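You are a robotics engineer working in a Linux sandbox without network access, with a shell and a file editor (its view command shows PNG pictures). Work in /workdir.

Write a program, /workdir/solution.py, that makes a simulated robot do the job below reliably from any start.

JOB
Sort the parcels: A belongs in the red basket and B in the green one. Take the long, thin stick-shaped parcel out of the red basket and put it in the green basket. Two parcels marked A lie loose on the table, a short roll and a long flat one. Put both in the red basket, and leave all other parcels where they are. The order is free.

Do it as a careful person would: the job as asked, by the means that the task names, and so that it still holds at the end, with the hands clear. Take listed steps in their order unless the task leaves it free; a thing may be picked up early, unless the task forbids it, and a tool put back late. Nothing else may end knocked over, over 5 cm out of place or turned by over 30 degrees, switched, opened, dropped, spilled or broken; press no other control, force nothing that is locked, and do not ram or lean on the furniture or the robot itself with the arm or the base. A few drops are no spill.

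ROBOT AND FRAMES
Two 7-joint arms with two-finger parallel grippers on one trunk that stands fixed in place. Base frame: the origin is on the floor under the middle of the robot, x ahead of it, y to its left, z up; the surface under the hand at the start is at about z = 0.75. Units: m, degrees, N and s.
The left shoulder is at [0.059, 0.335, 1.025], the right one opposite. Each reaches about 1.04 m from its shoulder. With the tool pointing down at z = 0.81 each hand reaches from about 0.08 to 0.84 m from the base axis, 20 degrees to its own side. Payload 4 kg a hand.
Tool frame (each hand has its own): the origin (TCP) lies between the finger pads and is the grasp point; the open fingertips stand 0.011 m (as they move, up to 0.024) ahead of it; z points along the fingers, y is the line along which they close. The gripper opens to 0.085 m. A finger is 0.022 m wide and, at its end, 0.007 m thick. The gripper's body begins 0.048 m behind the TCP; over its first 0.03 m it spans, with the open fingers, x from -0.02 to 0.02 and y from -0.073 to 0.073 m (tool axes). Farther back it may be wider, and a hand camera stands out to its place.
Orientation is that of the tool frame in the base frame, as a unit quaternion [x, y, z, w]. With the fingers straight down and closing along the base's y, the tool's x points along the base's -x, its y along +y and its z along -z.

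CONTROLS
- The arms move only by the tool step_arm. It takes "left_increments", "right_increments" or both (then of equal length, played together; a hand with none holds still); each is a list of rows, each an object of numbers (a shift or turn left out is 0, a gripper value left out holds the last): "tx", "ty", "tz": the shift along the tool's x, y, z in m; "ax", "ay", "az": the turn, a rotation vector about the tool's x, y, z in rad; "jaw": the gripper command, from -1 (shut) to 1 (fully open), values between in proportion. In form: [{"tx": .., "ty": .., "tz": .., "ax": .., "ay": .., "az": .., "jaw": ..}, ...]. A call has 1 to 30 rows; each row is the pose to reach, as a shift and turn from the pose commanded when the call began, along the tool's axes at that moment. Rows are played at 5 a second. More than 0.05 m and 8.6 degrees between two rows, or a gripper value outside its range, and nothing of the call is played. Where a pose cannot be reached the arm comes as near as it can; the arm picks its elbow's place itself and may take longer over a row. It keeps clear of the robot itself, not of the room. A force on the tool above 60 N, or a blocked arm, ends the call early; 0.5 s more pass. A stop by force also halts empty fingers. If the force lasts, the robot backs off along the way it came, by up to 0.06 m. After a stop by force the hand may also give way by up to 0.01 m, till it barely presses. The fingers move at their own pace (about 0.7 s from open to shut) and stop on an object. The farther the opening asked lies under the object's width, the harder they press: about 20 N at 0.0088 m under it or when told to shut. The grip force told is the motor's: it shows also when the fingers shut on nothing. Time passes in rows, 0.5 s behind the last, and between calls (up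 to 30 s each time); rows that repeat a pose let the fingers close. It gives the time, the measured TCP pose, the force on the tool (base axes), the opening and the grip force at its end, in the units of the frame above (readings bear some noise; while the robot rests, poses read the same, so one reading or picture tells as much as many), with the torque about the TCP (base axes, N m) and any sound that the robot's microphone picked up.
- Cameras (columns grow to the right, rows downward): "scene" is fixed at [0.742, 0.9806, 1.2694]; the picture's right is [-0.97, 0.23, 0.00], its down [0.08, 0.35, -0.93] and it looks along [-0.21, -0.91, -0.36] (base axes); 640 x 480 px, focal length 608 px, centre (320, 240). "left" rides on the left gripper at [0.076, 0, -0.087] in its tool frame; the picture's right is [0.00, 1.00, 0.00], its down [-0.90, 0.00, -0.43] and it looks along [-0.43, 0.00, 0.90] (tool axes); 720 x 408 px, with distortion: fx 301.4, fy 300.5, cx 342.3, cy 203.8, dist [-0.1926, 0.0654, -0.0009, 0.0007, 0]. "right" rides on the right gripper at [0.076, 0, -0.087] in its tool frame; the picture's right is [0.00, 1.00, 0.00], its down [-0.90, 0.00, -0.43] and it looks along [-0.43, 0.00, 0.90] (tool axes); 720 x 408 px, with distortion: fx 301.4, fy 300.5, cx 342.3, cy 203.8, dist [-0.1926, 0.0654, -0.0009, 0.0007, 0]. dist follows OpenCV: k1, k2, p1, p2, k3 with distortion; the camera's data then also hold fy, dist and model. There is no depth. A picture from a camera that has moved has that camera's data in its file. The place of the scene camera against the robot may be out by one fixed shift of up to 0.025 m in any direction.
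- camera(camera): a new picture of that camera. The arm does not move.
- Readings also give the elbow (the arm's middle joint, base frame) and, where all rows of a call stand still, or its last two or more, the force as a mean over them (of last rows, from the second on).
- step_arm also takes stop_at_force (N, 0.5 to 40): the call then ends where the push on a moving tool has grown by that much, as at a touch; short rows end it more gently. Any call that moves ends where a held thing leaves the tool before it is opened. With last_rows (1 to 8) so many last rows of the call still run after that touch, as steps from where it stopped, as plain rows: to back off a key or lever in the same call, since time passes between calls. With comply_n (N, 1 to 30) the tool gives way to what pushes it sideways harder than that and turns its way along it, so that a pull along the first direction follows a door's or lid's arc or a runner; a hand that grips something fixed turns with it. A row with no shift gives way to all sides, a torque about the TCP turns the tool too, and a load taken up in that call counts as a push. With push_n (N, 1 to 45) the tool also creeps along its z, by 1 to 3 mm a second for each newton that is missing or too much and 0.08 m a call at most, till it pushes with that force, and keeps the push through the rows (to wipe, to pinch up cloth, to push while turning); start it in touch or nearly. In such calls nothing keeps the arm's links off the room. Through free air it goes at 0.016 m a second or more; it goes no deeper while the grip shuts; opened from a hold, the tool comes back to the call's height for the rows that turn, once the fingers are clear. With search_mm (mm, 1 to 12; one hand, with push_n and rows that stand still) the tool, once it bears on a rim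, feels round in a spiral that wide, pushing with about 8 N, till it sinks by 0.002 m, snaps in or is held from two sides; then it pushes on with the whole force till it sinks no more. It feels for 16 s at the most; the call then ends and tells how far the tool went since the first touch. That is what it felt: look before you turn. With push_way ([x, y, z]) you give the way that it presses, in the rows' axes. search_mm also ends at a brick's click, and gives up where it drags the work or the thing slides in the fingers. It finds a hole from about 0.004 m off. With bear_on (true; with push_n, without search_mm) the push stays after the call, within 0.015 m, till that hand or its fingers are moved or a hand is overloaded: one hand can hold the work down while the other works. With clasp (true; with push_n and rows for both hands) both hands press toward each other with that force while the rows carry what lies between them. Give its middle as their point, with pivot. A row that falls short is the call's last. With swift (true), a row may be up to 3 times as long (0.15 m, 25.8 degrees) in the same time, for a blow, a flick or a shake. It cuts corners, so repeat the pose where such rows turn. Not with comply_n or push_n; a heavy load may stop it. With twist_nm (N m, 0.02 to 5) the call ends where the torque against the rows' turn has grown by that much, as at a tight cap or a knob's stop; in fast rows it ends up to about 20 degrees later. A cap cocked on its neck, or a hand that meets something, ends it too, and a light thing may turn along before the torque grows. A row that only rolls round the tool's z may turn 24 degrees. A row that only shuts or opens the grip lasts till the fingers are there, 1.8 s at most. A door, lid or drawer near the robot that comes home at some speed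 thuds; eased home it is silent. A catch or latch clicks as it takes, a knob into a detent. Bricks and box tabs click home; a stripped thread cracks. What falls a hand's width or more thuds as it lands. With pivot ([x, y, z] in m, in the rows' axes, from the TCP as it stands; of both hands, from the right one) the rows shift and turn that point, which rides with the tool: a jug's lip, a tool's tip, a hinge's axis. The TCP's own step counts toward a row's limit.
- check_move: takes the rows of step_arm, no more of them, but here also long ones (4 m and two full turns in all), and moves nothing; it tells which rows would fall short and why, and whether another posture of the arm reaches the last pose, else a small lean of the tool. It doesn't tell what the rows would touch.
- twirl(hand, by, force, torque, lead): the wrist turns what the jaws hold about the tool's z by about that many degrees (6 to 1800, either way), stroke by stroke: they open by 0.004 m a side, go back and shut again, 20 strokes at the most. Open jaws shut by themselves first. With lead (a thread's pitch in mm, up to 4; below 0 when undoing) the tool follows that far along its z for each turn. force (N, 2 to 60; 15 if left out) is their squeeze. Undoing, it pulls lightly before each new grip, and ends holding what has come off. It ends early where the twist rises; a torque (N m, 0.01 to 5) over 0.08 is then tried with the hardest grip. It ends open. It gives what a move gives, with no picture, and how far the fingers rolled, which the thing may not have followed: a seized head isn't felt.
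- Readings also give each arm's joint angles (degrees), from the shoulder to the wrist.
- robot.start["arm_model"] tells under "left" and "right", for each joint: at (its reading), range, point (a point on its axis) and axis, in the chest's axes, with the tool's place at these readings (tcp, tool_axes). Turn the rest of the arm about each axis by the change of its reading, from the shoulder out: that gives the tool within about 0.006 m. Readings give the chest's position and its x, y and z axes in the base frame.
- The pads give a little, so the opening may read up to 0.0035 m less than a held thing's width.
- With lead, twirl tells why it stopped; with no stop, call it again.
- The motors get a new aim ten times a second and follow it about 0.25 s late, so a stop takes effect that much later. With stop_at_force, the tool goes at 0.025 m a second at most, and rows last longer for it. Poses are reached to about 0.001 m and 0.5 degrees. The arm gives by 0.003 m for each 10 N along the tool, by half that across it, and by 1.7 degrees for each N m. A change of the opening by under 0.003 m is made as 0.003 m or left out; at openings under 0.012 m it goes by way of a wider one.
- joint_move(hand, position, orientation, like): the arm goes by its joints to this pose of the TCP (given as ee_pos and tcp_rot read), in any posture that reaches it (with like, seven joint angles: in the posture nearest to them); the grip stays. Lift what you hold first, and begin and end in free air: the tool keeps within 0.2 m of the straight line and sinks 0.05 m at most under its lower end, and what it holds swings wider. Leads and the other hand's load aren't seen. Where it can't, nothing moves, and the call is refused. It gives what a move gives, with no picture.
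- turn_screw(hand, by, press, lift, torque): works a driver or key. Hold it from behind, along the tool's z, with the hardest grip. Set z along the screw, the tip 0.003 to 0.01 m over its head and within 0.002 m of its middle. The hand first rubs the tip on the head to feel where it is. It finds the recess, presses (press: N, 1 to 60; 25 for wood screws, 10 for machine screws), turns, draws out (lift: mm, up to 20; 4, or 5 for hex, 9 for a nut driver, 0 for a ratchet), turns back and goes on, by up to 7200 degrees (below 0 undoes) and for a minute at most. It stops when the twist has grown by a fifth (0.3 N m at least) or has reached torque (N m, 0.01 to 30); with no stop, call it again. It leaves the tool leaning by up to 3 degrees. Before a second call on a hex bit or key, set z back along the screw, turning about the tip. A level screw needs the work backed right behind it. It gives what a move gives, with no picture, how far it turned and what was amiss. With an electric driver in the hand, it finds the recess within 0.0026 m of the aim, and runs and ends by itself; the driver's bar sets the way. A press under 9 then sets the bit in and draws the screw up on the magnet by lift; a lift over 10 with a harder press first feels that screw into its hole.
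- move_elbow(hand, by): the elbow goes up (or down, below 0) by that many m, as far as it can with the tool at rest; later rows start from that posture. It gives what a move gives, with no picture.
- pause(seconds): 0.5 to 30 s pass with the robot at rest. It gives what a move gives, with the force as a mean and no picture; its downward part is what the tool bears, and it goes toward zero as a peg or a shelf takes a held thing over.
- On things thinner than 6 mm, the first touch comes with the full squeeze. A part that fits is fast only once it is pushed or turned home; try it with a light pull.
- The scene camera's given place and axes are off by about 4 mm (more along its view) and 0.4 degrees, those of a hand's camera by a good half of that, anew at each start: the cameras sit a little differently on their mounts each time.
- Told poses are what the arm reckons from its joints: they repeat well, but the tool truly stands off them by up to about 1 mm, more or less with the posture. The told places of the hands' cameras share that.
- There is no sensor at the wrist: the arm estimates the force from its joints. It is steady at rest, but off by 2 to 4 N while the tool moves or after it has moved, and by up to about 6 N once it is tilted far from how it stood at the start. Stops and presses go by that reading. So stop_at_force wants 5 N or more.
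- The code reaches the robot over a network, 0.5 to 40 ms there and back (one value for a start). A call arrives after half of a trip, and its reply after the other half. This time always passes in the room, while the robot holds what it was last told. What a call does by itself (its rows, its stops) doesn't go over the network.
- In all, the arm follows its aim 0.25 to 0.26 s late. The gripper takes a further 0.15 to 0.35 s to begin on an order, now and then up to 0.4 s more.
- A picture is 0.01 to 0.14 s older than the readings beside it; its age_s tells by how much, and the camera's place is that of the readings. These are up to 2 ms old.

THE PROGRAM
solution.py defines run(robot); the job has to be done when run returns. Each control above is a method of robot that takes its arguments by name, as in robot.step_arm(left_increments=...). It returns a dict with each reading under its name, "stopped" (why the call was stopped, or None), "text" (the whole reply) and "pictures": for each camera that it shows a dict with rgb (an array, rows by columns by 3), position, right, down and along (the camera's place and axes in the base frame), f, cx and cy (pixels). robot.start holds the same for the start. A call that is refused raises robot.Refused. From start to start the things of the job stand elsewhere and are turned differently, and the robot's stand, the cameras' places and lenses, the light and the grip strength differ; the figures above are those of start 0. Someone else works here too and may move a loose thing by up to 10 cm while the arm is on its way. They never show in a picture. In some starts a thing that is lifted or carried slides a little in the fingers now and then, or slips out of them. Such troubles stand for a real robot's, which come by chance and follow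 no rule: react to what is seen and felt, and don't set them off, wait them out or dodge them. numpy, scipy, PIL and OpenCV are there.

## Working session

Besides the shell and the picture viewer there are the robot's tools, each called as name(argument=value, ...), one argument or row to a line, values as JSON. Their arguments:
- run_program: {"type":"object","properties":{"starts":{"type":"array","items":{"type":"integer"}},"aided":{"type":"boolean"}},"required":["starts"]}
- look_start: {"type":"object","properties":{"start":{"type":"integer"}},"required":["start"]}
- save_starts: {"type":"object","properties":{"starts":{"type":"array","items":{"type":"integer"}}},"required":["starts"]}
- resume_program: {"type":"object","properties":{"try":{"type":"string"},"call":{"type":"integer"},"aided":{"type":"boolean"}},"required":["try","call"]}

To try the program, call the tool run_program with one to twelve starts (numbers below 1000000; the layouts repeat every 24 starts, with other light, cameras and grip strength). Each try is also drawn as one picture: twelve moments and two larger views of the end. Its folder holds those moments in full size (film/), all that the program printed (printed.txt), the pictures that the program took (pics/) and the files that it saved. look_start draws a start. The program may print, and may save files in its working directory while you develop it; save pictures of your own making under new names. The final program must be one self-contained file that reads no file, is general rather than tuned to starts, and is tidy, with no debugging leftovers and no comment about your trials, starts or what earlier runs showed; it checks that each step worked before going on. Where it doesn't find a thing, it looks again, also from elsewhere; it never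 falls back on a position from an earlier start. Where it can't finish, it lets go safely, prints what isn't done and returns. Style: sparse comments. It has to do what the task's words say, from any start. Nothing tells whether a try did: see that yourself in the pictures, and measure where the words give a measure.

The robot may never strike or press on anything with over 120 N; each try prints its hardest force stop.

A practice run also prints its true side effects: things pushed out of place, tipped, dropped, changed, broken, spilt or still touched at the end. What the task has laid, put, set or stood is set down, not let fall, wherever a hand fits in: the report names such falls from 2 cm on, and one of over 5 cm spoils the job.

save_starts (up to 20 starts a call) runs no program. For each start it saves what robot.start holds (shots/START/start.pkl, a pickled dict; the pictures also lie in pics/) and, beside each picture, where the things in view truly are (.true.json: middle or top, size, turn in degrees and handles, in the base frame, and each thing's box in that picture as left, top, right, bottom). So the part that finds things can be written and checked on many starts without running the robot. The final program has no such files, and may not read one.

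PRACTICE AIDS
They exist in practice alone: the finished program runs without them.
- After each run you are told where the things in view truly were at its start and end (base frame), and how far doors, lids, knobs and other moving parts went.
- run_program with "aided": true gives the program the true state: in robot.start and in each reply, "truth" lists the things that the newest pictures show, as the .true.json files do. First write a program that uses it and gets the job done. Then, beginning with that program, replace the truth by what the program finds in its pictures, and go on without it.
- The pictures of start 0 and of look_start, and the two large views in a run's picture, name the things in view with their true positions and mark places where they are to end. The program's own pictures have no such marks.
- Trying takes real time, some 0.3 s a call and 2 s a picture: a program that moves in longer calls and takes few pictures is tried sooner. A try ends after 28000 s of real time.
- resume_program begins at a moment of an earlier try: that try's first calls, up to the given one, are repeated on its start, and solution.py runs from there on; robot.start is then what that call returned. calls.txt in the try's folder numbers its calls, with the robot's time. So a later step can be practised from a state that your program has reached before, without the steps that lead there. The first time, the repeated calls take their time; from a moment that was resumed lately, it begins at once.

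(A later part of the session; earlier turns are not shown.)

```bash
        route = np.array([*pose(np.linspace(parcel[:3, 3], via, 4)[:-1], parcel[:3, :3]), *turned,
                          *pose(np.linspace(via, goal[:3, 3], 9)[1:], turned[-1][:3, :3])])
        yield 3 * span(np.diff(route[:, :3, 3], axis=0)).sum() + 0.3 * abs(angle), route, route[[3, 11, -1]]


def sliding_grips(name, offsets, lowest, kind, cost=0.0):
    """Open fingertips in line with a parcel's length, at these offsets across it."""
    opening = min(OPEN, SIZE[name][0] * 0.42)
    for hand, facing, pitch, offset in itertools.product(HANDS, (-90, 90), (0, -15, 15, 28, 40), offsets):
        frame = reaching_down(downward(facing * DEG, pitch * DEG), offset * Y + lowest * Z, lowest, opening)
        yield Grip(cost + (pitch / 25) ** 2 + (offset / 0.025) ** 2, hand, frame, opening, None, kind)


def plan_slide(name, routes, grips, obstacles, inset, bound=np.inf):
    """The cheapest grip and stations for sliding a parcel, as (cost, pair or None)."""
    outline, shape, rated, best = underside(name), hand_points(grips[0].opening), [], None
    for cost, route, stations in routes:
        gaps, insets = obstacles.gap(route, outline), inset[cell_of(route[:, :3, 3])]
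        # A parcel that starts near something may stay as near, but not come nearer.
        cost += crowding(gaps.min() + max(0.0, 0.012 - gaps[0]), 0.025)
        cost += toward_limit(-insets.min() - max(0.0, 0.045 - insets[0]), -0.08, -0.04)
        rated.append((cost + toward_limit(-insets[3:].min(), -0.09, -0.04), route, stations))
    for cost, route, stations in sorted(rated, key=lambda entry: entry[0]):
        for grip in grips:
            if cost + grip.cost >= bound:
                continue
            tools = route @ grip.frame
            facing = wrap(bearing(tools[:, :3, 0]) - bearing(tools[:, :3, 3] - SHOULDER[grip.hand]))
            total = cost + grip.cost + strain_with_lift(grip.hand, tools).max()
            if total >= bound or np.abs(np.diff(facing)).max() > np.pi:
                continue
            way = max((Z, -tools[0, :3, 2]), key=lambda way: min(obstacles.gap(tools[0], shape, way_out(way)), 0.02))
            total += crowding(min(obstacles.gap(tools, shape).min(), obstacles.gap(tools[0], shape, way_out(way)),
                                  obstacles.gap(tools[-1], shape, way_out())), 0.02)
            if total < bound:
                bound, best = total, (grip._replace(way=way), stations)
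    return bound, best


def viewpoint(hand, spot, height):
    """Cost and tool pose for looking at a spot from about `height` above it."""
    yaw, options = bearing(spot - SHOULDER[hand]), []
    for pitch, back in itertools.product((0, 10, 18, 26, 34, 42, 50), (0.0, 0.05, 0.1, 0.15)):
        axes = downward(yaw, pitch * DEG)
        camera = np.array([*spot[:2], TABLE + height]) - back * spin(yaw * Z) @ X
        tool = pose(camera - axes @ CAMERA, axes)
        off_centre = np.arctan2(back, height) / DEG - (pitch - 21)
        around = shifted(tool, SCAN_STEPS @ spin(yaw * Z).T)
        options.append((strain(hand, around).max() + (off_centre / 15) ** 2 + (back / 0.1) ** 2, tool))
    return min(options, key=lambda option: option[0])


# Motion

class Arms:
    def __init__(self, robot):
        self.robot, self.state = robot, robot.start

    def tool(self, hand):
        return pose(self.state[f"{hand}_ee_pos"], Rotation.from_quat(self.state[f"{hand}_tcp_rot"]).as_matrix())

    def opening(self, hand):
        return min(self.state[f"{hand}_width"], OPEN)

    def force(self, hand):
        return np.array(self.state[f"{hand}_force"])

    def picture(self, hand):
        picture = self.robot.camera(camera=hand)["pictures"][hand]
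        return dict(picture, **{key: np.asarray(picture[key], float) for key in ("position", "right", "down", "along")})

    def move(self, goals, jaws=None, step=0.04, turn=8, hold=1, **options):
        """Move in straight lines, turning the way that avoids the wrists' stops. Gives why it stopped, or None."""
        origins, courses, count = {hand: self.tool(hand) for hand in goals}, {}, 1
        for hand, goal in goals.items():
            ends = []
            for frame in (origins[hand], goal):
                (lean, yaw), ahead = lean_and_yaw(frame[:3, :3]), bearing(frame[:3, 3] - SHOULDER[hand])
                ends.append(np.r_[frame[:3, 3], lean, ahead + wrap(yaw - ahead)])
            change = ends[1] - ends[0]
            courses[hand] = (ends[0], change)
            count = max(count, np.linalg.norm(change[:3]) / step, (np.linalg.norm(change[3:6]) + abs(change[6])) / DEG / turn)
        count = int(np.ceil(count))
        parts = np.minimum(np.arange(1, count + hold + 1) / count, 1)
        for first in range(0, len(parts), 30):
            increments = {}
            for hand, (start, change) in courses.items():
                jaw = {"jaw": float(np.clip(2 * jaws[hand] / OPEN - 1, -1, 1))} if jaws else {}
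                frames = [pose(v[:3], spin(v[3:6]) @ downward(v[6])) for v in start + np.outer(parts[first:first + 30], change)]
                rows = [np.r_[row[:3, 3], Rotation.from_matrix(row[:3, :3]).as_rotvec()].tolist()
                        for row in np.linalg.inv(origins[hand]) @ frames]
                increments[f"{hand}_increments"] = [dict(zip(("tx", "ty", "tz", "ax", "ay", "az"), row), **jaw) for row in rows]
                origins[hand] = frames[-1]
            self.state = self.robot.step_arm(**increments, **options)
            if self.state["stopped"] or self.miss(origins) > 0.02:
                return self.state["stopped"] or "the arm fell short"
        return None

    def miss(self, goals):
        """How far the hands are from their goals, a turn counting as its arc at 0.1 m."""
        probes = np.vstack([np.zeros(3), 0.1 * X, 0.1 * Y])
        return max(np.linalg.norm(apply(self.tool(hand), probes) - apply(goal, probes), axis=1).max()
                   for hand, goal in goals.items())

    def go(self, goals, jaws=None, **options):
        stopped = self.move(goals, jaws, **options)
        if stopped or self.miss(goals) > 0.008:
            raise Setback(stopped or "the arm fell short")

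    def feel(self, goals, force=7):
        """Move slowly toward the goals until something is touched twice at the same place."""
        touched = None
        for _ in range(4):
            if not self.move(goals, step=0.005, stop_at_force=force) or self.miss(goals) < 0.002:
                break
            if touched and self.miss(touched) < 0.002:
                break
            touched = {hand: self.tool(hand) for hand in goals}

    def set_jaws(self, jaws):
        self.move({hand: self.tool(hand) for hand in jaws}, jaws, hold=5)

    def rise(self, hands, way=Z, **options):
        low = [hand for hand in hands if self.tool(hand)[2, 3] < TRAVEL - 0.005]
        if low and way[2] < 0.99:
            self.go({hand: shifted(self.tool(hand), 0.1 * way) for hand in low}, hold=0, **options)
        if low:
            self.go({hand: at_height(self.tool(hand), TRAVEL) for hand in low}, **options)

    def straighten(self, hand, goal):
        """Go to a pose by the joints, into the posture with the elbow up."""
        target = {"hand": hand, "position": goal[:3, 3].tolist(),
                  "orientation": Rotation.from_matrix(goal[:3, :3]).as_quat().tolist()}
        for options in ({"like": posture(hand, goal)[0].tolist()}, {}):
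            try:
                self.state = self.robot.joint_move(**target, **options)
                return
            except self.robot.Refused:
                continue

    def keep_posture(self, hand):
        tool = self.tool(hand)
        drift = np.abs(np.array(self.state[f"{hand}_joint angles"]) - posture(hand, tool)[0])
        if drift.max() > 45:
            self.go({hand: READY[hand]})
            self.straighten(hand, READY[hand])

    def park(self, hand):
        if self.miss({hand: PARKED[hand]}) > 0.02:
            self.rise([hand])
            self.go({hand: PARKED[hand]}, {hand: OPEN})
            self.keep_posture(hand)
            if self.miss({hand: PARKED[hand]}) > 0.02:
                self.go({hand: PARKED[hand]})

    def travel(self, goals, jaws):
        """Bring empty hands to their goals above the baskets, with an idle arm out of the way."""
        for hand in set(HANDS) - set(goals):
            self.park(hand)
        self.rise(goals)
        self.go({hand: at_height(goal, max(goal[2, 3], TRAVEL)) for hand, goal in goals.items()}, jaws, hold=2)
        if any(abs(self.opening(hand) - jaws[hand]) > 0.004 for hand in goals):
            self.set_jaws(jaws)
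        if self.miss(goals) > 0.005:
            self.go(goals, step=0.02, hold=2)


# The job

class Sorter:
    def __init__(self, robot):
        self.arms = Arms(robot)
        self.setbacks = (Setback, robot.Refused)
        self.tints, self.baskets, self.contents, self.parcels = {}, {}, {}, {}
        self.mapped, self.astray = set(), set()
        self.failures = Counter()
        self.inset = self.bare = self.near_table = None

    # Looking

    def view(self, hand, load=None):
        return View(self.arms.picture(hand), self.arms.tool(hand), self.arms.opening(hand), self.tints[hand], load)

    def look(self, spot, height, steps=np.zeros((1, 3))):
        options = {hand: viewpoint(hand, spot, height) for hand in HANDS}
        hand = min(HANDS, key=lambda hand: options[hand][0] - 2 * SIDE[hand] * spot[1])
        cost, tool = options[hand]
        if not np.isfinite(cost):
            raise Setback("no hand can look there")
        self.arms.travel({hand: tool}, {hand: OPEN})
        views = [self.view(hand)]
        for step in steps[1:]:
            self.arms.go({hand: shifted(tool, spin(bearing(tool[:3, 0]) * Z) @ step)}, hold=2)
            views.append(self.view(hand))
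        return views

    def overview(self, aside):
        """Pictures of the whole table from both hands."""
        shots = []
        for x, pitch in ((0.40, 20), (0.66, 34)):
            goals = {hand: pose([x, 0.29 * SIDE[hand] + aside, 1.12], downward(0, pitch * DEG)) for hand in HANDS}
            self.arms.travel(goals, dict.fromkeys(HANDS, OPEN))
            shots += [(hand, self.arms.picture(hand), self.arms.tool(hand)) for hand in HANDS]
        for hand in HANDS:
            self.tints[hand] = wood_tint([picture for taker, picture, _ in shots if taker == hand])
        return [View(picture, tool, OPEN, self.tints[hand]) for hand, picture, tool in shots]

    def survey(self, aside):
        """Find the table's top and both baskets, and map what is in them."""
        for hand in HANDS * 2:
            if self.arms.miss({hand: READY[hand]}) > 0.02:
                self.arms.straighten(hand, READY[hand])
        views = self.overview(aside)
        wood = cv2.blur(np.nan_to_num(field(views, "wood")(GRID)), (7, 7)) > 0.4
        wood = cv2.morphologyEx(wood.astype(np.uint8), cv2.MORPH_OPEN, disc(11))
        count, labels, stats, _ = cv2.connectedComponentsWithStats(wood)
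        wood &= stats[labels, cv2.CC_STAT_AREA] * CELL ** 2 > 0.03
        if not wood.any():
            raise Setback("the table is not in view")
        top = cv2.fillConvexPoly(np.zeros_like(wood), cv2.convexHull(cv2.findNonZero(wood)), 1) > 0
        self.inset, self.near_table = distance_to(~top), distance_to(top) < 0.07
        self.bare = np.minimum(self.inset - 0.02, distance_to(cv2.morphologyEx(wood, cv2.MORPH_CLOSE, disc(13)) == 0) + 0.02)
        for colour in ("green", "red"):
            self.place_basket(views, colour)
            self.scan(colour)
        for name in ("flat", "roll"):
            self.spot(views, name)

    def place_basket(self, views, colour):
        middle = rough_basket(views, colour)
        if middle is None:
            raise Setback(f"the {colour} basket is not in view")
        self.baskets[colour] = pose(middle)

    def scan(self, colour):
        """Measure a basket's pose and the heights of what lies in it."""
        self.mapped.discard(colour)
        for _ in range(3):
            expected = self.baskets[colour][:3, 3]
            views = self.look(expected, 0.37, SCAN_STEPS)
            basket = find_basket(views, colour, expected)
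            if basket is None:
                self.place_basket(self.overview(0.0), colour)
                continue
            self.baskets[colour] = basket
            if span(basket[:3, 3] - expected) < 0.04:
                heights = parcel_heights(views, basket[:3, 3], self.baskets)
                self.contents[colour] = (views, heights * (beyond_floor(basket, GRID) < WALL_FLARE))
                self.mapped.add(colour)
                return
        raise Setback(f"the {colour} basket cannot be made out")

    def basket_at(self, point, margin=WALL_FLARE):
        return next((colour for colour, basket in self.baskets.items() if beyond_floor(basket, point) < margin), None)

    def free_of_others(self, name):
        free = np.ones(CELLS, bool)
        for other, frame in self.parcels.items():
            if other != name and other not in self.astray and name != "flat":
                free &= ~covers(frame, other, GRID, 0.003)
        return free

    def find_on_table(self, view, name, near, radius):
        allowed = self.near_table & self.free_of_others(name)
        for basket in self.baskets.values():
            allowed &= beyond_floor(basket, GRID) > 0
        score, frame = find_lying([view], name, np.array([*near[:2], TABLE + SIZE[name][2] / 2]), radius, allowed)
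        return score + 0.17 * (name != "stick" and has_label(view, name, frame)), frame

    def spot(self, views, name):
        score, frame = max((self.find_on_table(view, name, view.picture["position"] + 0.04 * X, 0.48) for view in views),
                           key=lambda found: found[0])
        if score > 0.5:
            self.parcels[name] = frame
        return score > 0.5

    def seek_on_table(self, name):
        near = self.parcels[name][:3, 3]
        # Looking from the side away from a basket shows what its rim overhangs.
        basket = min(self.baskets.values(), key=lambda basket: beyond_floor(basket, near))
        away = (near - basket[:3, 3]) / span(near - basket[:3, 3]) * 0.05 * (beyond_floor(basket, near) < 0.12)
        score, frame = self.find_on_table(self.look(near + away, 0.31)[0], name, near, 0.16)
        return frame if score > 0.5 else None

    def seek_by_height(self, name, views, heights, near, ground):
        score, frame = find_ridge(views, heights * self.free_of_others(name), name, near, 0.18)
        resting = ground + SIZE[name][2] / 2
        if frame[2, 3] < resting + 0.008 and abs(frame[2, 0]) * SIZE[name][0] < 0.015:
            frame = pose([*frame[:2, 3], resting], spin(bearing(frame[:3, 0]) * Z))
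        return frame if score > 0.5 else None

    def seek_in_basket(self, name, colour):
        if colour not in self.mapped:
            self.scan(colour)
        (views, heights), middle = self.contents[colour], self.baskets[colour][:3, 3]
        if name != "flat":
            return self.seek_by_height(name, views, heights, middle, FLOOR)
        inside = beyond_floor(self.baskets[colour], GRID) < WALL_FLARE
        score, frame = max((find_lying(views, name, np.array([*middle[:2], z]), 0.12, inside)
                            for z in np.arange(FLOOR + 0.015, RIM - 0.02, 0.018)), key=lambda found: found[0])
        return frame if score > 0.4 and has_label(views[0], name, frame) else None

    def sightings(self, name):
        """Look where a parcel was last, then farther and farther afield."""
        near = self.parcels[name][:3, 3] if name in self.parcels else None
        colour = "red" if near is None and name == "stick" else None if near is None else self.basket_at(near)
        if colour:
            yield self.seek_in_basket(name, colour)
        if near is not None and name in self.astray and name != "flat":
            views = self.look(near, 0.35, SCAN_STEPS)
            yield self.seek_by_height(name, views, parcel_heights(views, near, self.baskets) * (self.inset > 0), near, TABLE)
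        if near is not None and not colour:
            yield self.seek_on_table(name)
        for aside in (0.0, 0.1, -0.1):
            if self.spot(self.overview(aside), name):
                yield self.seek_on_table(name)
            self.mapped.clear()
            for colour in ("red", "green"):
                yield self.seek_in_basket(name, colour)

    def locate(self, name):
        frame = next((frame for frame in self.sightings(name) if frame is not None), None)
        if frame is None:
            self.parcels.pop(name, None)
        else:
            self.parcels[name] = frame
            self.astray.discard(name)
        return frame

    def confirm(self, name, hands):
        """A last look before touching a parcel; gives its corrected pose."""
        expected, views = self.parcels[name], [self.view(hand) for hand in hands]
        score, frame = find_lying(views, name, expected[:3, 3], 0.012, np.ones(CELLS, bool))
        if abs(expected[2, 0]) > 0.1:
            return expected
        if score < 0.3 or mismatch(expected, frame, SIZE[name][0]) > 0.012:
            raise Setback("it has moved")
        self.parcels[name] = aligned(frame, expected)
        return self.parcels[name]

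    def confirm_basket(self, colour, hand, name, parcel):
        """Check from above, past the load, that a basket and its parcels are still where they were mapped."""
        corners = np.array(list(itertools.product((-1, 1), repeat=3))) * (SIZE[name] / 2 + (0.015, 0.003, 0.006))
        view, basket = self.view(hand, local(self.arms.tool(hand), apply(parcel, corners))), self.baskets[colour]
        over = (np.abs(local(basket, GRID)[..., :2]) - np.array(OUTLINE["basket"]) / 2)
        rim = view.sample(colour, GRID + (RIM - 0.004 - TABLE) * Z)[(np.abs(over.max(-1) + 0.009) < 0.002) & (over.min(-1) < -0.04)]
        heights = cv2.erode(self.contents[colour][1], disc(9))
        tops = view.sample(colour, GRID + heights[..., None] * Z)[(heights > 0) & ~covers(self.parcels[name], name, GRID, 0.01)]
        if np.sum(rim < 0.5) > 0.2 * np.isfinite(rim).sum() or np.sum(tops > 0.5) * CELL ** 2 > 0.0015:
            raise Setback(f"the {colour} basket or something in it has moved")

    def obstacles(self, without):
        heights = np.max([heights for _, heights in self.contents.values()], 0)
        frame = self.parcels[without]
        if self.basket_at(frame[:3, 3]):
            heights[covers(frame, without, GRID, 0.005)] = 0
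            heights = cv2.morphologyEx(heights, cv2.MORPH_OPEN, disc(5))
        for name, frame in self.parcels.items():
            if name != without and not self.basket_at(frame[:3, 3]):
                heights[covers(frame, name, GRID, 0.002)] = frame[2, 3] + SIZE[name][2] / 2 - TABLE + 0.003
        return Obstacles(self.baskets.values(), heights)

    # Handling

    def holding(self, hand):
        return 0.012 < self.arms.opening(hand) < 0.039

    def pick(self, name, grip):
        arms, hand = self.arms, grip.hand
        arms.travel({hand: shifted(self.parcels[name] @ grip.frame, 0.09 * grip.way)}, {hand: grip.opening})
        goal = self.confirm(name, [hand]) @ grip.frame
        arms.feel({hand: shifted(goal, 0.035 * grip.way)})
        arms.feel({hand: goal})
        if arms.miss({hand: goal}) < 0.007:
            arms.set_jaws({hand: 0.0})
            if self.holding(hand):
                return
            arms.set_jaws({hand: grip.opening})
        arms.rise([hand], grip.way, step=0.02)
        raise Setback("the fingers did not get hold of it")

    def set_down(self, hand, goal, way=Z, tolerance=np.inf):
        """Lower the load until it rests and let go, unless it is held up farther off than `tolerance`."""
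        arms = self.arms
        arms.feel({hand: shifted(goal, -0.002 * way)}, force=6)
        if not self.holding(hand):
            raise Setback("it slipped from the fingers")
        if arms.miss({hand: goal}) > tolerance:
            raise Setback("something is in the way below it")
        arms.set_jaws({hand: arms.opening(hand) + 0.016})
        arms.rise([hand], way, step=0.02)

    def carry(self, name, grip, spot):
        arms, hand = self.arms, grip.hand
        self.failures[grip.kind] += 1
        self.pick(name, grip)
        origin, goal = arms.tool(hand), spot @ grip.frame
        colour = self.basket_at(spot[:3, 3])
        self.mapped -= {self.basket_at(origin[:3, 3])}
        try:
            arms.rise([hand], grip.way, step=0.015)
            arms.go({hand: at_height(goal, TRAVEL)}, step=0.025, turn=6, hold=2)
            if not self.holding(hand):
                raise Setback("it slipped from the fingers")
            if colour:
                self.confirm_basket(colour, hand, name, arms.tool(hand) @ np.linalg.inv(grip.frame))
            self.set_down(hand, goal, tolerance=0.025)
        except self.setbacks:
            if self.holding(hand):
                self.take_back(hand, origin, grip.way)
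            self.parcels[name] = arms.tool(hand) @ np.linalg.inv(grip.frame)
            self.astray.add(name)
            raise
        self.failures[grip.kind] -= 1
        self.parcels[name] = spot
        self.mapped -= {colour}

    def take_back(self, hand, origin, way):
        try:
            self.arms.rise([hand], step=0.015)
            self.arms.go({hand: at_height(shifted(origin, 0.1 * way), TRAVEL)}, step=0.025, turn=6)
            self.arms.feel({hand: shifted(origin, 0.1 * way)})
            self.set_down(hand, origin, way)
        except self.setbacks:
            if self.holding(hand):
                self.set_down(hand, at_height(self.arms.tool(hand), origin[2, 3]))

    def slide(self, name, grip, stations):
        """Slide a parcel through the stations with the fingertips on it or behind it."""
        arms, hand = self.arms, grip.hand
        arms.travel({hand: shifted(self.parcels[name] @ grip.frame, 0.09 * grip.way)}, {hand: grip.opening})
        goal = self.confirm(name, [hand]) @ grip.frame
        arms.feel({hand: shifted(goal, -0.005 * grip.way * (grip.kind == "on top"))}, force=6)
        if arms.miss({hand: goal}) > 0.0045:
            arms.rise([hand], grip.way, step=0.02)
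            raise Setback("the fingertips did not meet it as expected")
        self.mapped -= {self.basket_at(goal[:3, 3])}
        for station in stations:
            tool = arms.tool(hand)
            goal = {hand: at_height(station @ grip.frame, tool[2, 3])}
            if arms.miss(goal) > 0.004:
                press = {"push_n": 8, "push_way": (-tool[2, :3]).tolist()} if grip.kind == "on top" else {}
                arms.go(goal, step=0.015, turn=4.5, **press)
            self.parcels[name] = station
        arms.rise([hand], step=0.025)

    def free_up(self, name, obstacles):
        """Slide the stick or the roll out from where the fingers cannot get round it."""
        parcel, (_, width, height), bound, best = self.parcels[name], SIZE[name], np.inf, None
        for side in (1, -1):
            courses = [np.linspace(0, 1, 6)[:, None] * (along, side * across, 0)
                       for across in (0.09, 0.06, 0.04) for along in (0, -0.03, 0.03)]
            routes = [(10 * (0.09 - abs(course[-1, 1]) + abs(course[-1, 0])), parcel @ pose(course), parcel @ pose(course[-1:]))
                      for course in courses]
            grips = [*sliding_grips(name, [-side * (width / 2 + 0.016)], 0.004 - height / 2, "behind"),
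                     *sliding_grips(name, [-side * 0.004], height / 2, "on top", 5.0)]
            bound, plan = plan_slide(name, routes, grips, obstacles, self.inset, bound)
            best = plan or best
        if best is None:
            raise Setback("no hand can get at it")
        self.slide(name, *best)

    def advance_bar(self, name):
        """Take the stick or the roll to its basket, or else to where the nearer hand can take it on."""
        parcel, basket, obstacles = self.parcels[name], self.baskets[HOME[name]], self.obstacles(name)
        grips = [grip._replace(cost=grip.cost + 0.4 * self.failures[grip.kind])
                 for grip in grasp_options(name, parcel, obstacles, self.basket_at(parcel[:3, 3]))]
        taker = min(HANDS, key=lambda hand: span(basket[:3, 3] - SHOULDER[hand]))
        cost, direct = plan_carry(name, parcel, grips, *basket_spots(name, basket, obstacles), obstacles)
        bound = cost - 2.5 - 2 * self.failures[name, "relay"]
        _, relay = plan_carry(name, parcel, grips, *relay_spots(name, taker, self.bare, obstacles), obstacles, bound)
        if relay or direct:
            self.carry(name, *(relay or direct))
            self.failures[name, "relay"] += relay is not None
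        else:
            self.free_up(name, obstacles)

    def squeeze(self):
        """The weaker of the two hands' pushes on what is between them, and their distance."""
        line = self.arms.tool("left")[:3, 3] - self.arms.tool("right")[:3, 3]
        distance = np.linalg.norm(line)
        return min(SIDE[hand] * self.arms.force(hand) @ line / distance for hand in HANDS), distance

    def shift_clasped(self, goal, distance, step):
        """Carry the clasped parcel to a pose and check that it is still between the hands."""
        arms, change = self.arms, goal @ np.linalg.inv(self.parcels["flat"])
        before = np.mean([arms.tool(hand)[:3, 3] for hand in HANDS], 0)
        stopped = arms.move({hand: change @ arms.tool(hand) for hand in HANDS}, step=step, hold=3, clasp=True, push_n=CLASP_FORCE)
        after = np.mean([arms.tool(hand)[:3, 3] for hand in HANDS], 0)
        self.parcels["flat"] = shifted(goal, after - apply(change, before[None])[0])
        push, apart = self.squeeze()
        if stopped or push < 4 or abs(apart - distance) > 0.01:
            raise Setback(stopped or "it is not between the hands")

    def unclasp(self, lowest):
        """Lower the clasped parcel until it rests; the stop itself eases the squeeze."""
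        arms, parcel = self.arms, self.parcels["flat"]
        if self.squeeze()[0] > 4:
            drop = (lowest + SIZE["flat"][2] / 2 - parcel[2, 3]) * Z
            arms.move({hand: shifted(arms.tool(hand), drop) for hand in HANDS}, step=0.003, stop_at_force=7)
        arms.move({hand: shifted(arms.tool(hand), 0.006 * SIDE[hand] * parcel[:3, 0]) for hand in HANDS}, step=0.001)
        arms.rise(HANDS, step=0.015)

    def carry_flat(self, grips, berth):
        arms = self.arms
        arms.travel(clasp_tools(self.parcels["flat"], grips, 0.012, 0.11), {hand: grips[hand].opening for hand in HANDS})
        origin = self.confirm("flat", HANDS)
        arms.feel(clasp_tools(origin, grips, 0.012, 0.035))
        arms.feel(clasp_tools(origin, grips, 0.012))
        if arms.miss(clasp_tools(origin, grips, 0.012)) > 0.005:
            raise Setback("the fingers did not get down beside it")
        arms.go(clasp_tools(origin, grips, 0.002), step=0.002)
        distance = np.linalg.norm(grips["left"].frame[:3, 3] - grips["right"].frame[:3, 3])
        try:
            arms.move({hand: arms.tool(hand) for hand in HANDS}, hold=6, clasp=True, push_n=CLASP_FORCE)
            self.parcels["flat"] = shifted(origin, np.mean(
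                [arms.tool(hand)[:3, 3] - tool[:3, 3] for hand, tool in clasp_tools(origin, grips).items()], 0))
            self.shift_clasped(shifted(origin, 0.012 * Z), distance, 0.004)
            self.shift_clasped(at_height(origin, FLAT_TRAVEL), distance, 0.012)
            self.shift_clasped(at_height(berth, FLAT_TRAVEL), distance, 0.014)
            self.confirm_basket("red", "right", "flat", self.parcels["flat"])
            self.shift_clasped(shifted(berth, 0.006 * Z), distance, 0.008)
        except self.setbacks:
            self.astray.add("flat")
            try:
                push, apart = self.squeeze()
                if push > 4 and abs(apart - distance) < 0.01:
                    for station in (at_height(self.parcels["flat"], FLAT_TRAVEL), at_height(origin, FLAT_TRAVEL),
                                    shifted(origin, 0.008 * Z)):
                        self.shift_clasped(station, distance, 0.012)
            finally:
                self.unclasp(TABLE)
            raise
        self.unclasp(FLOOR)
        self.mapped.discard("red")

    def advance_flat(self):
        """Clasp the flat parcel and lay it in the basket, or first slide it to where that can be done."""
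        obstacles = self.obstacles("flat")
        grips, berth = plan_clasp(self.baskets["red"], obstacles)
        parcel = self.parcels["flat"] = aligned(self.parcels["flat"], berth)
        points = lattice(spread(0.34, 0.62, 0.015), spread(-0.08, 0.34, 0.03), parcel[2, 3])
        spots = np.concatenate([[parcel], poses_at(points, [bearing(berth[:3, 0])])])
        costs = staging_costs(spots, grips, obstacles, self.inset) + 2 * span(spots[:, :3, 3] - berth[:3, 3])
        if parcel[:3, 0] @ berth[:3, 0] > np.cos(6 * DEG) and costs[0] < costs.min() + 0.8:
            self.carry_flat(grips, berth)
            return
        costs = (costs + span(spots[:, :3, 3] - parcel[:3, 3]))[1:]
        pressing = list(sliding_grips("flat", (0, -0.018, 0.018), SIZE["flat"][2] / 2, "on top"))
        for k in np.argsort(costs)[:40:8]:
            if np.isfinite(costs[k]):
                _, plan = plan_slide("flat", slide_routes(parcel, spots[k + 1]), pressing, obstacles, self.inset)
                if plan:
                    self.slide("flat", *plan)
                    return
        raise Setback("it cannot be slid to where both hands reach it")

    def deliver(self, name):
        """Look and act in turn until the parcel is seen in its basket. Gives what went wrong, or None."""
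        trouble = "it did not stay in the basket"
        for attempts_left in range(ATTEMPTS, -1, -1):
            try:
                if HOME[name] not in self.mapped:
                    self.scan(HOME[name])
                parcel = self.locate(name)
                if parcel is None:
                    return "it was not found"
                if self.basket_at(parcel[:3, 3], 0) == HOME[name] and parcel[2, 3] < RIM - 0.02:
                    return None
                if attempts_left and name == "flat":
                    self.advance_flat()
                elif attempts_left:
                    self.advance_bar(name)
            except self.setbacks as setback:
                trouble = str(setback)
                self.mapped.clear()
                self.withdraw()
        return trouble

    def withdraw(self):
        for hand in sorted(HANDS, key=lambda hand: -self.arms.tool(hand)[2, 3]):
            try:
                self.arms.park(hand)
            except self.setbacks:
                if self.arms.tool(hand)[2, 3] > RIM:
                    self.arms.straighten(hand, READY[hand])


def run(robot):
    sorter = Sorter(robot)
    for aside in (0.0, 0.1, -0.1):
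        try:
            sorter.survey(aside)
            break
        except sorter.setbacks as setback:
            trouble = setback
            sorter.withdraw()
    else:
        print(f"Not done: no parcel was sorted, because {trouble}.")
        return
    troubles = {name: sorter.deliver(name) for name in ("stick", "roll", "flat")}
    sorter.withdraw()
    for name, trouble in troubles.items():
        if trouble:
            print(f"Not done: the {name} parcel is not in the {HOME[name]} basket ({trouble}).")
    if not any(troubles.values()):
        print("All three parcels are in their baskets.")
E
python3 - <<'E'
s=open('p1.py').read()
s=s.replace("TRAVEL = RIM + 0.065\n","TRAVEL = RIM + 0.065\nFLAT_TRAVEL = RIM + 0.035\nCLASP_FORCE = 15\nATTEMPTS = 12\n")
s=s.replace("CELLS = (600, 950)\n","CELLS = (600, 950)\nSCAN_STEPS = np.array([(0, 0, 0), (0, 0.05, 0), (0.045, 0, 0), (0, -0.05, 0), (-0.045, 0, 0)])\n")
s=s.replace("for k in range(2)), TABLE)\n","for k in range(2)), TABLE)\nREADY = {hand: pose([0.46, 0.29 * SIDE[hand], 1.13], downward(0, 10 * DEG)) for hand in HANDS}\nPARKED = {hand: pose([0.44, 0.47 * SIDE[hand], 1.1], downward()) for hand in HANDS}\n")
open('main.py','w').write(s+open('p2.py').read())
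E
cat > instr.py <<'E'


import time as _time
_log=open('log.txt','w'); _S={}
def _f(x):
    if isinstance(x,np.ndarray):
        if x.shape==(4,4):
            if x[2,2]<0: l,y=lean_and_yaw(x[:3,:3]); return f'T({x[0,3]:.3f},{x[1,3]:.3f},{x[2,3]:.3f} y{y/DEG:.0f} l{np.linalg.norm(l)/DEG:.0f})'
            return f'P({x[0,3]:.3f},{x[1,3]:.3f},{x[2,3]:.3f} y{bearing(x[:3,0])/DEG:.0f} s{x[2,0]:.2f})'
        return str(np.round(x,3).tolist()) if x.size<5 else '.'
    if isinstance(x,Grip): return f'Grip({x.cost:.2f} {x.hand} {_f(x.frame)} w{x.opening:.3f} {x.kind})'
    if isinstance(x,(float,np.floating)): return f'{x:.3f}'
    if isinstance(x,(list,tuple)): return '['+','.join(map(_f,x))+']' if len(x)<5 else f'<{len(x)}>'
    if isinstance(x,dict): return '{'+','.join(f'{k}:{_f(v)}' for k,v in x.items())+'}'
    if x is None or isinstance(x,(str,int,bool,np.bool_)): return str(x)
    return '.'
def _w(*a): print(*a,file=_log,flush=True)
def _wrap(owner,n,pre=False,args=True):
    f=owner[n] if isinstance(owner,dict) else getattr(owner,n)
    def g(*a,**k):
        t=_time.process_time(); s=' '.join(x for x in map(_f,a) if x!='.') if args else ''
        if pre: _w('##',n,s,'call',_S.get('n'))
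        try: r=f(*a,**k)
        except Exception as e:
            if not getattr(e,'told',0): e.told=1; _w('!!',n,s,repr(e)[:200],'call',_S.get('n'))
            raise
        if n=='move':
            st=a[0].state; _w('   mv',_S['n'],st['t'],s,_f(k),'->',' '.join(f"{_f(a[0].tool(h))} F{st[h+'_force']} w{st[h+'_width']} g{st[h+'_finger_force']} j{[round(j) for j in st[h+'_joint angles']]}" for h in a[1]),r and r[:90] or '')
        elif not pre: _w(' =',n,s,'->',_f(r),f'{_time.process_time()-t:.1f}s')
        return r
    owner.__setitem__(n,g) if isinstance(owner,dict) else setattr(owner,n,g)
for _n in 'deliver carry slide carry_flat scan free_up take_back withdraw overview unclasp set_down'.split(): _wrap(Sorter,_n,True)
for _n in 'locate confirm confirm_basket'.split(): _wrap(Sorter,_n)
for _n in 'move straighten'.split(): _wrap(Arms,_n)
for _n in 'find_basket find_lying find_ridge plan_carry plan_clasp plan_slide grasp_options'.split(): _wrap(globals(),_n,args=False)
class _R:
    def __init__(s,r): s.r=r; s.start=r.start; s.Refused=r.Refused; _S['n']=0; _S['ey']=0
    def __getattr__(s,n):
        def g(**k):
            _S['n']+=1
            try: o=getattr(s.r,n)(**k)
            except s.Refused as e: _w('!! refused',n,str(e)[:300]); raise
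            if n=='camera': _w('   cam',_S['n'],k['camera'],np.round(o['pictures'][k['camera']]['position'],4).tolist())
            else:
                _S['ey']=min(_S['ey'],o['right_elbow'][1])
                x=[l for l in o['text'].split('\n') if not l.startswith(('t:','left_','right_','chest','left joints','right joints')) and 'changed by as much' not in l]
                if x: _w('  ?? call',_S['n'],' | '.join(x)[:400])
            return o
        return g
_run=run
def run(robot):
    _run(_R(robot)); _w('END elbow',_S['ey'],'cpu',_time.process_time())
E
cat > mk.sh <<'E'
cd /workdir/dev; cat main.py instr.py > ../solution.py; python3 -c "import main"
E
sh mk.sh; wc -l main.py
```

```text
1234 main.py
```

run_program(
  starts=[0],
)

```text
start 0: the program ran to its end; ended at 400 s after 191 calls; force stops 0; side effects: none; picture: runs/007_start0/film.png
truly, at the start (base frame, m): thin stick parcel middle [0.744, 0.134, 0.766], turned -20.0 degrees; green basket top [0.876, -0.257, 0.754], turned -131.0 degrees; long flat parcel middle [0.402, 0.092, 0.76], turned -83.0 degrees; red basket top [0.763, 0.195, 0.754], turned -91.0 degrees; short roll parcel middle [0.537, -0.15, 0.761], turned -106.0 degrees
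truly, at the end (base frame, m): thin stick parcel middle [0.824, -0.284, 0.766], turned -160.0 degrees; green basket top [0.876, -0.257, 0.754], turned -131.0 degrees; long flat parcel middle [0.697, 0.212, 0.786], turned -94.0 degrees; red basket top [0.763, 0.195, 0.754], turned -91.0 degrees
All three parcels are in their baskets.
```

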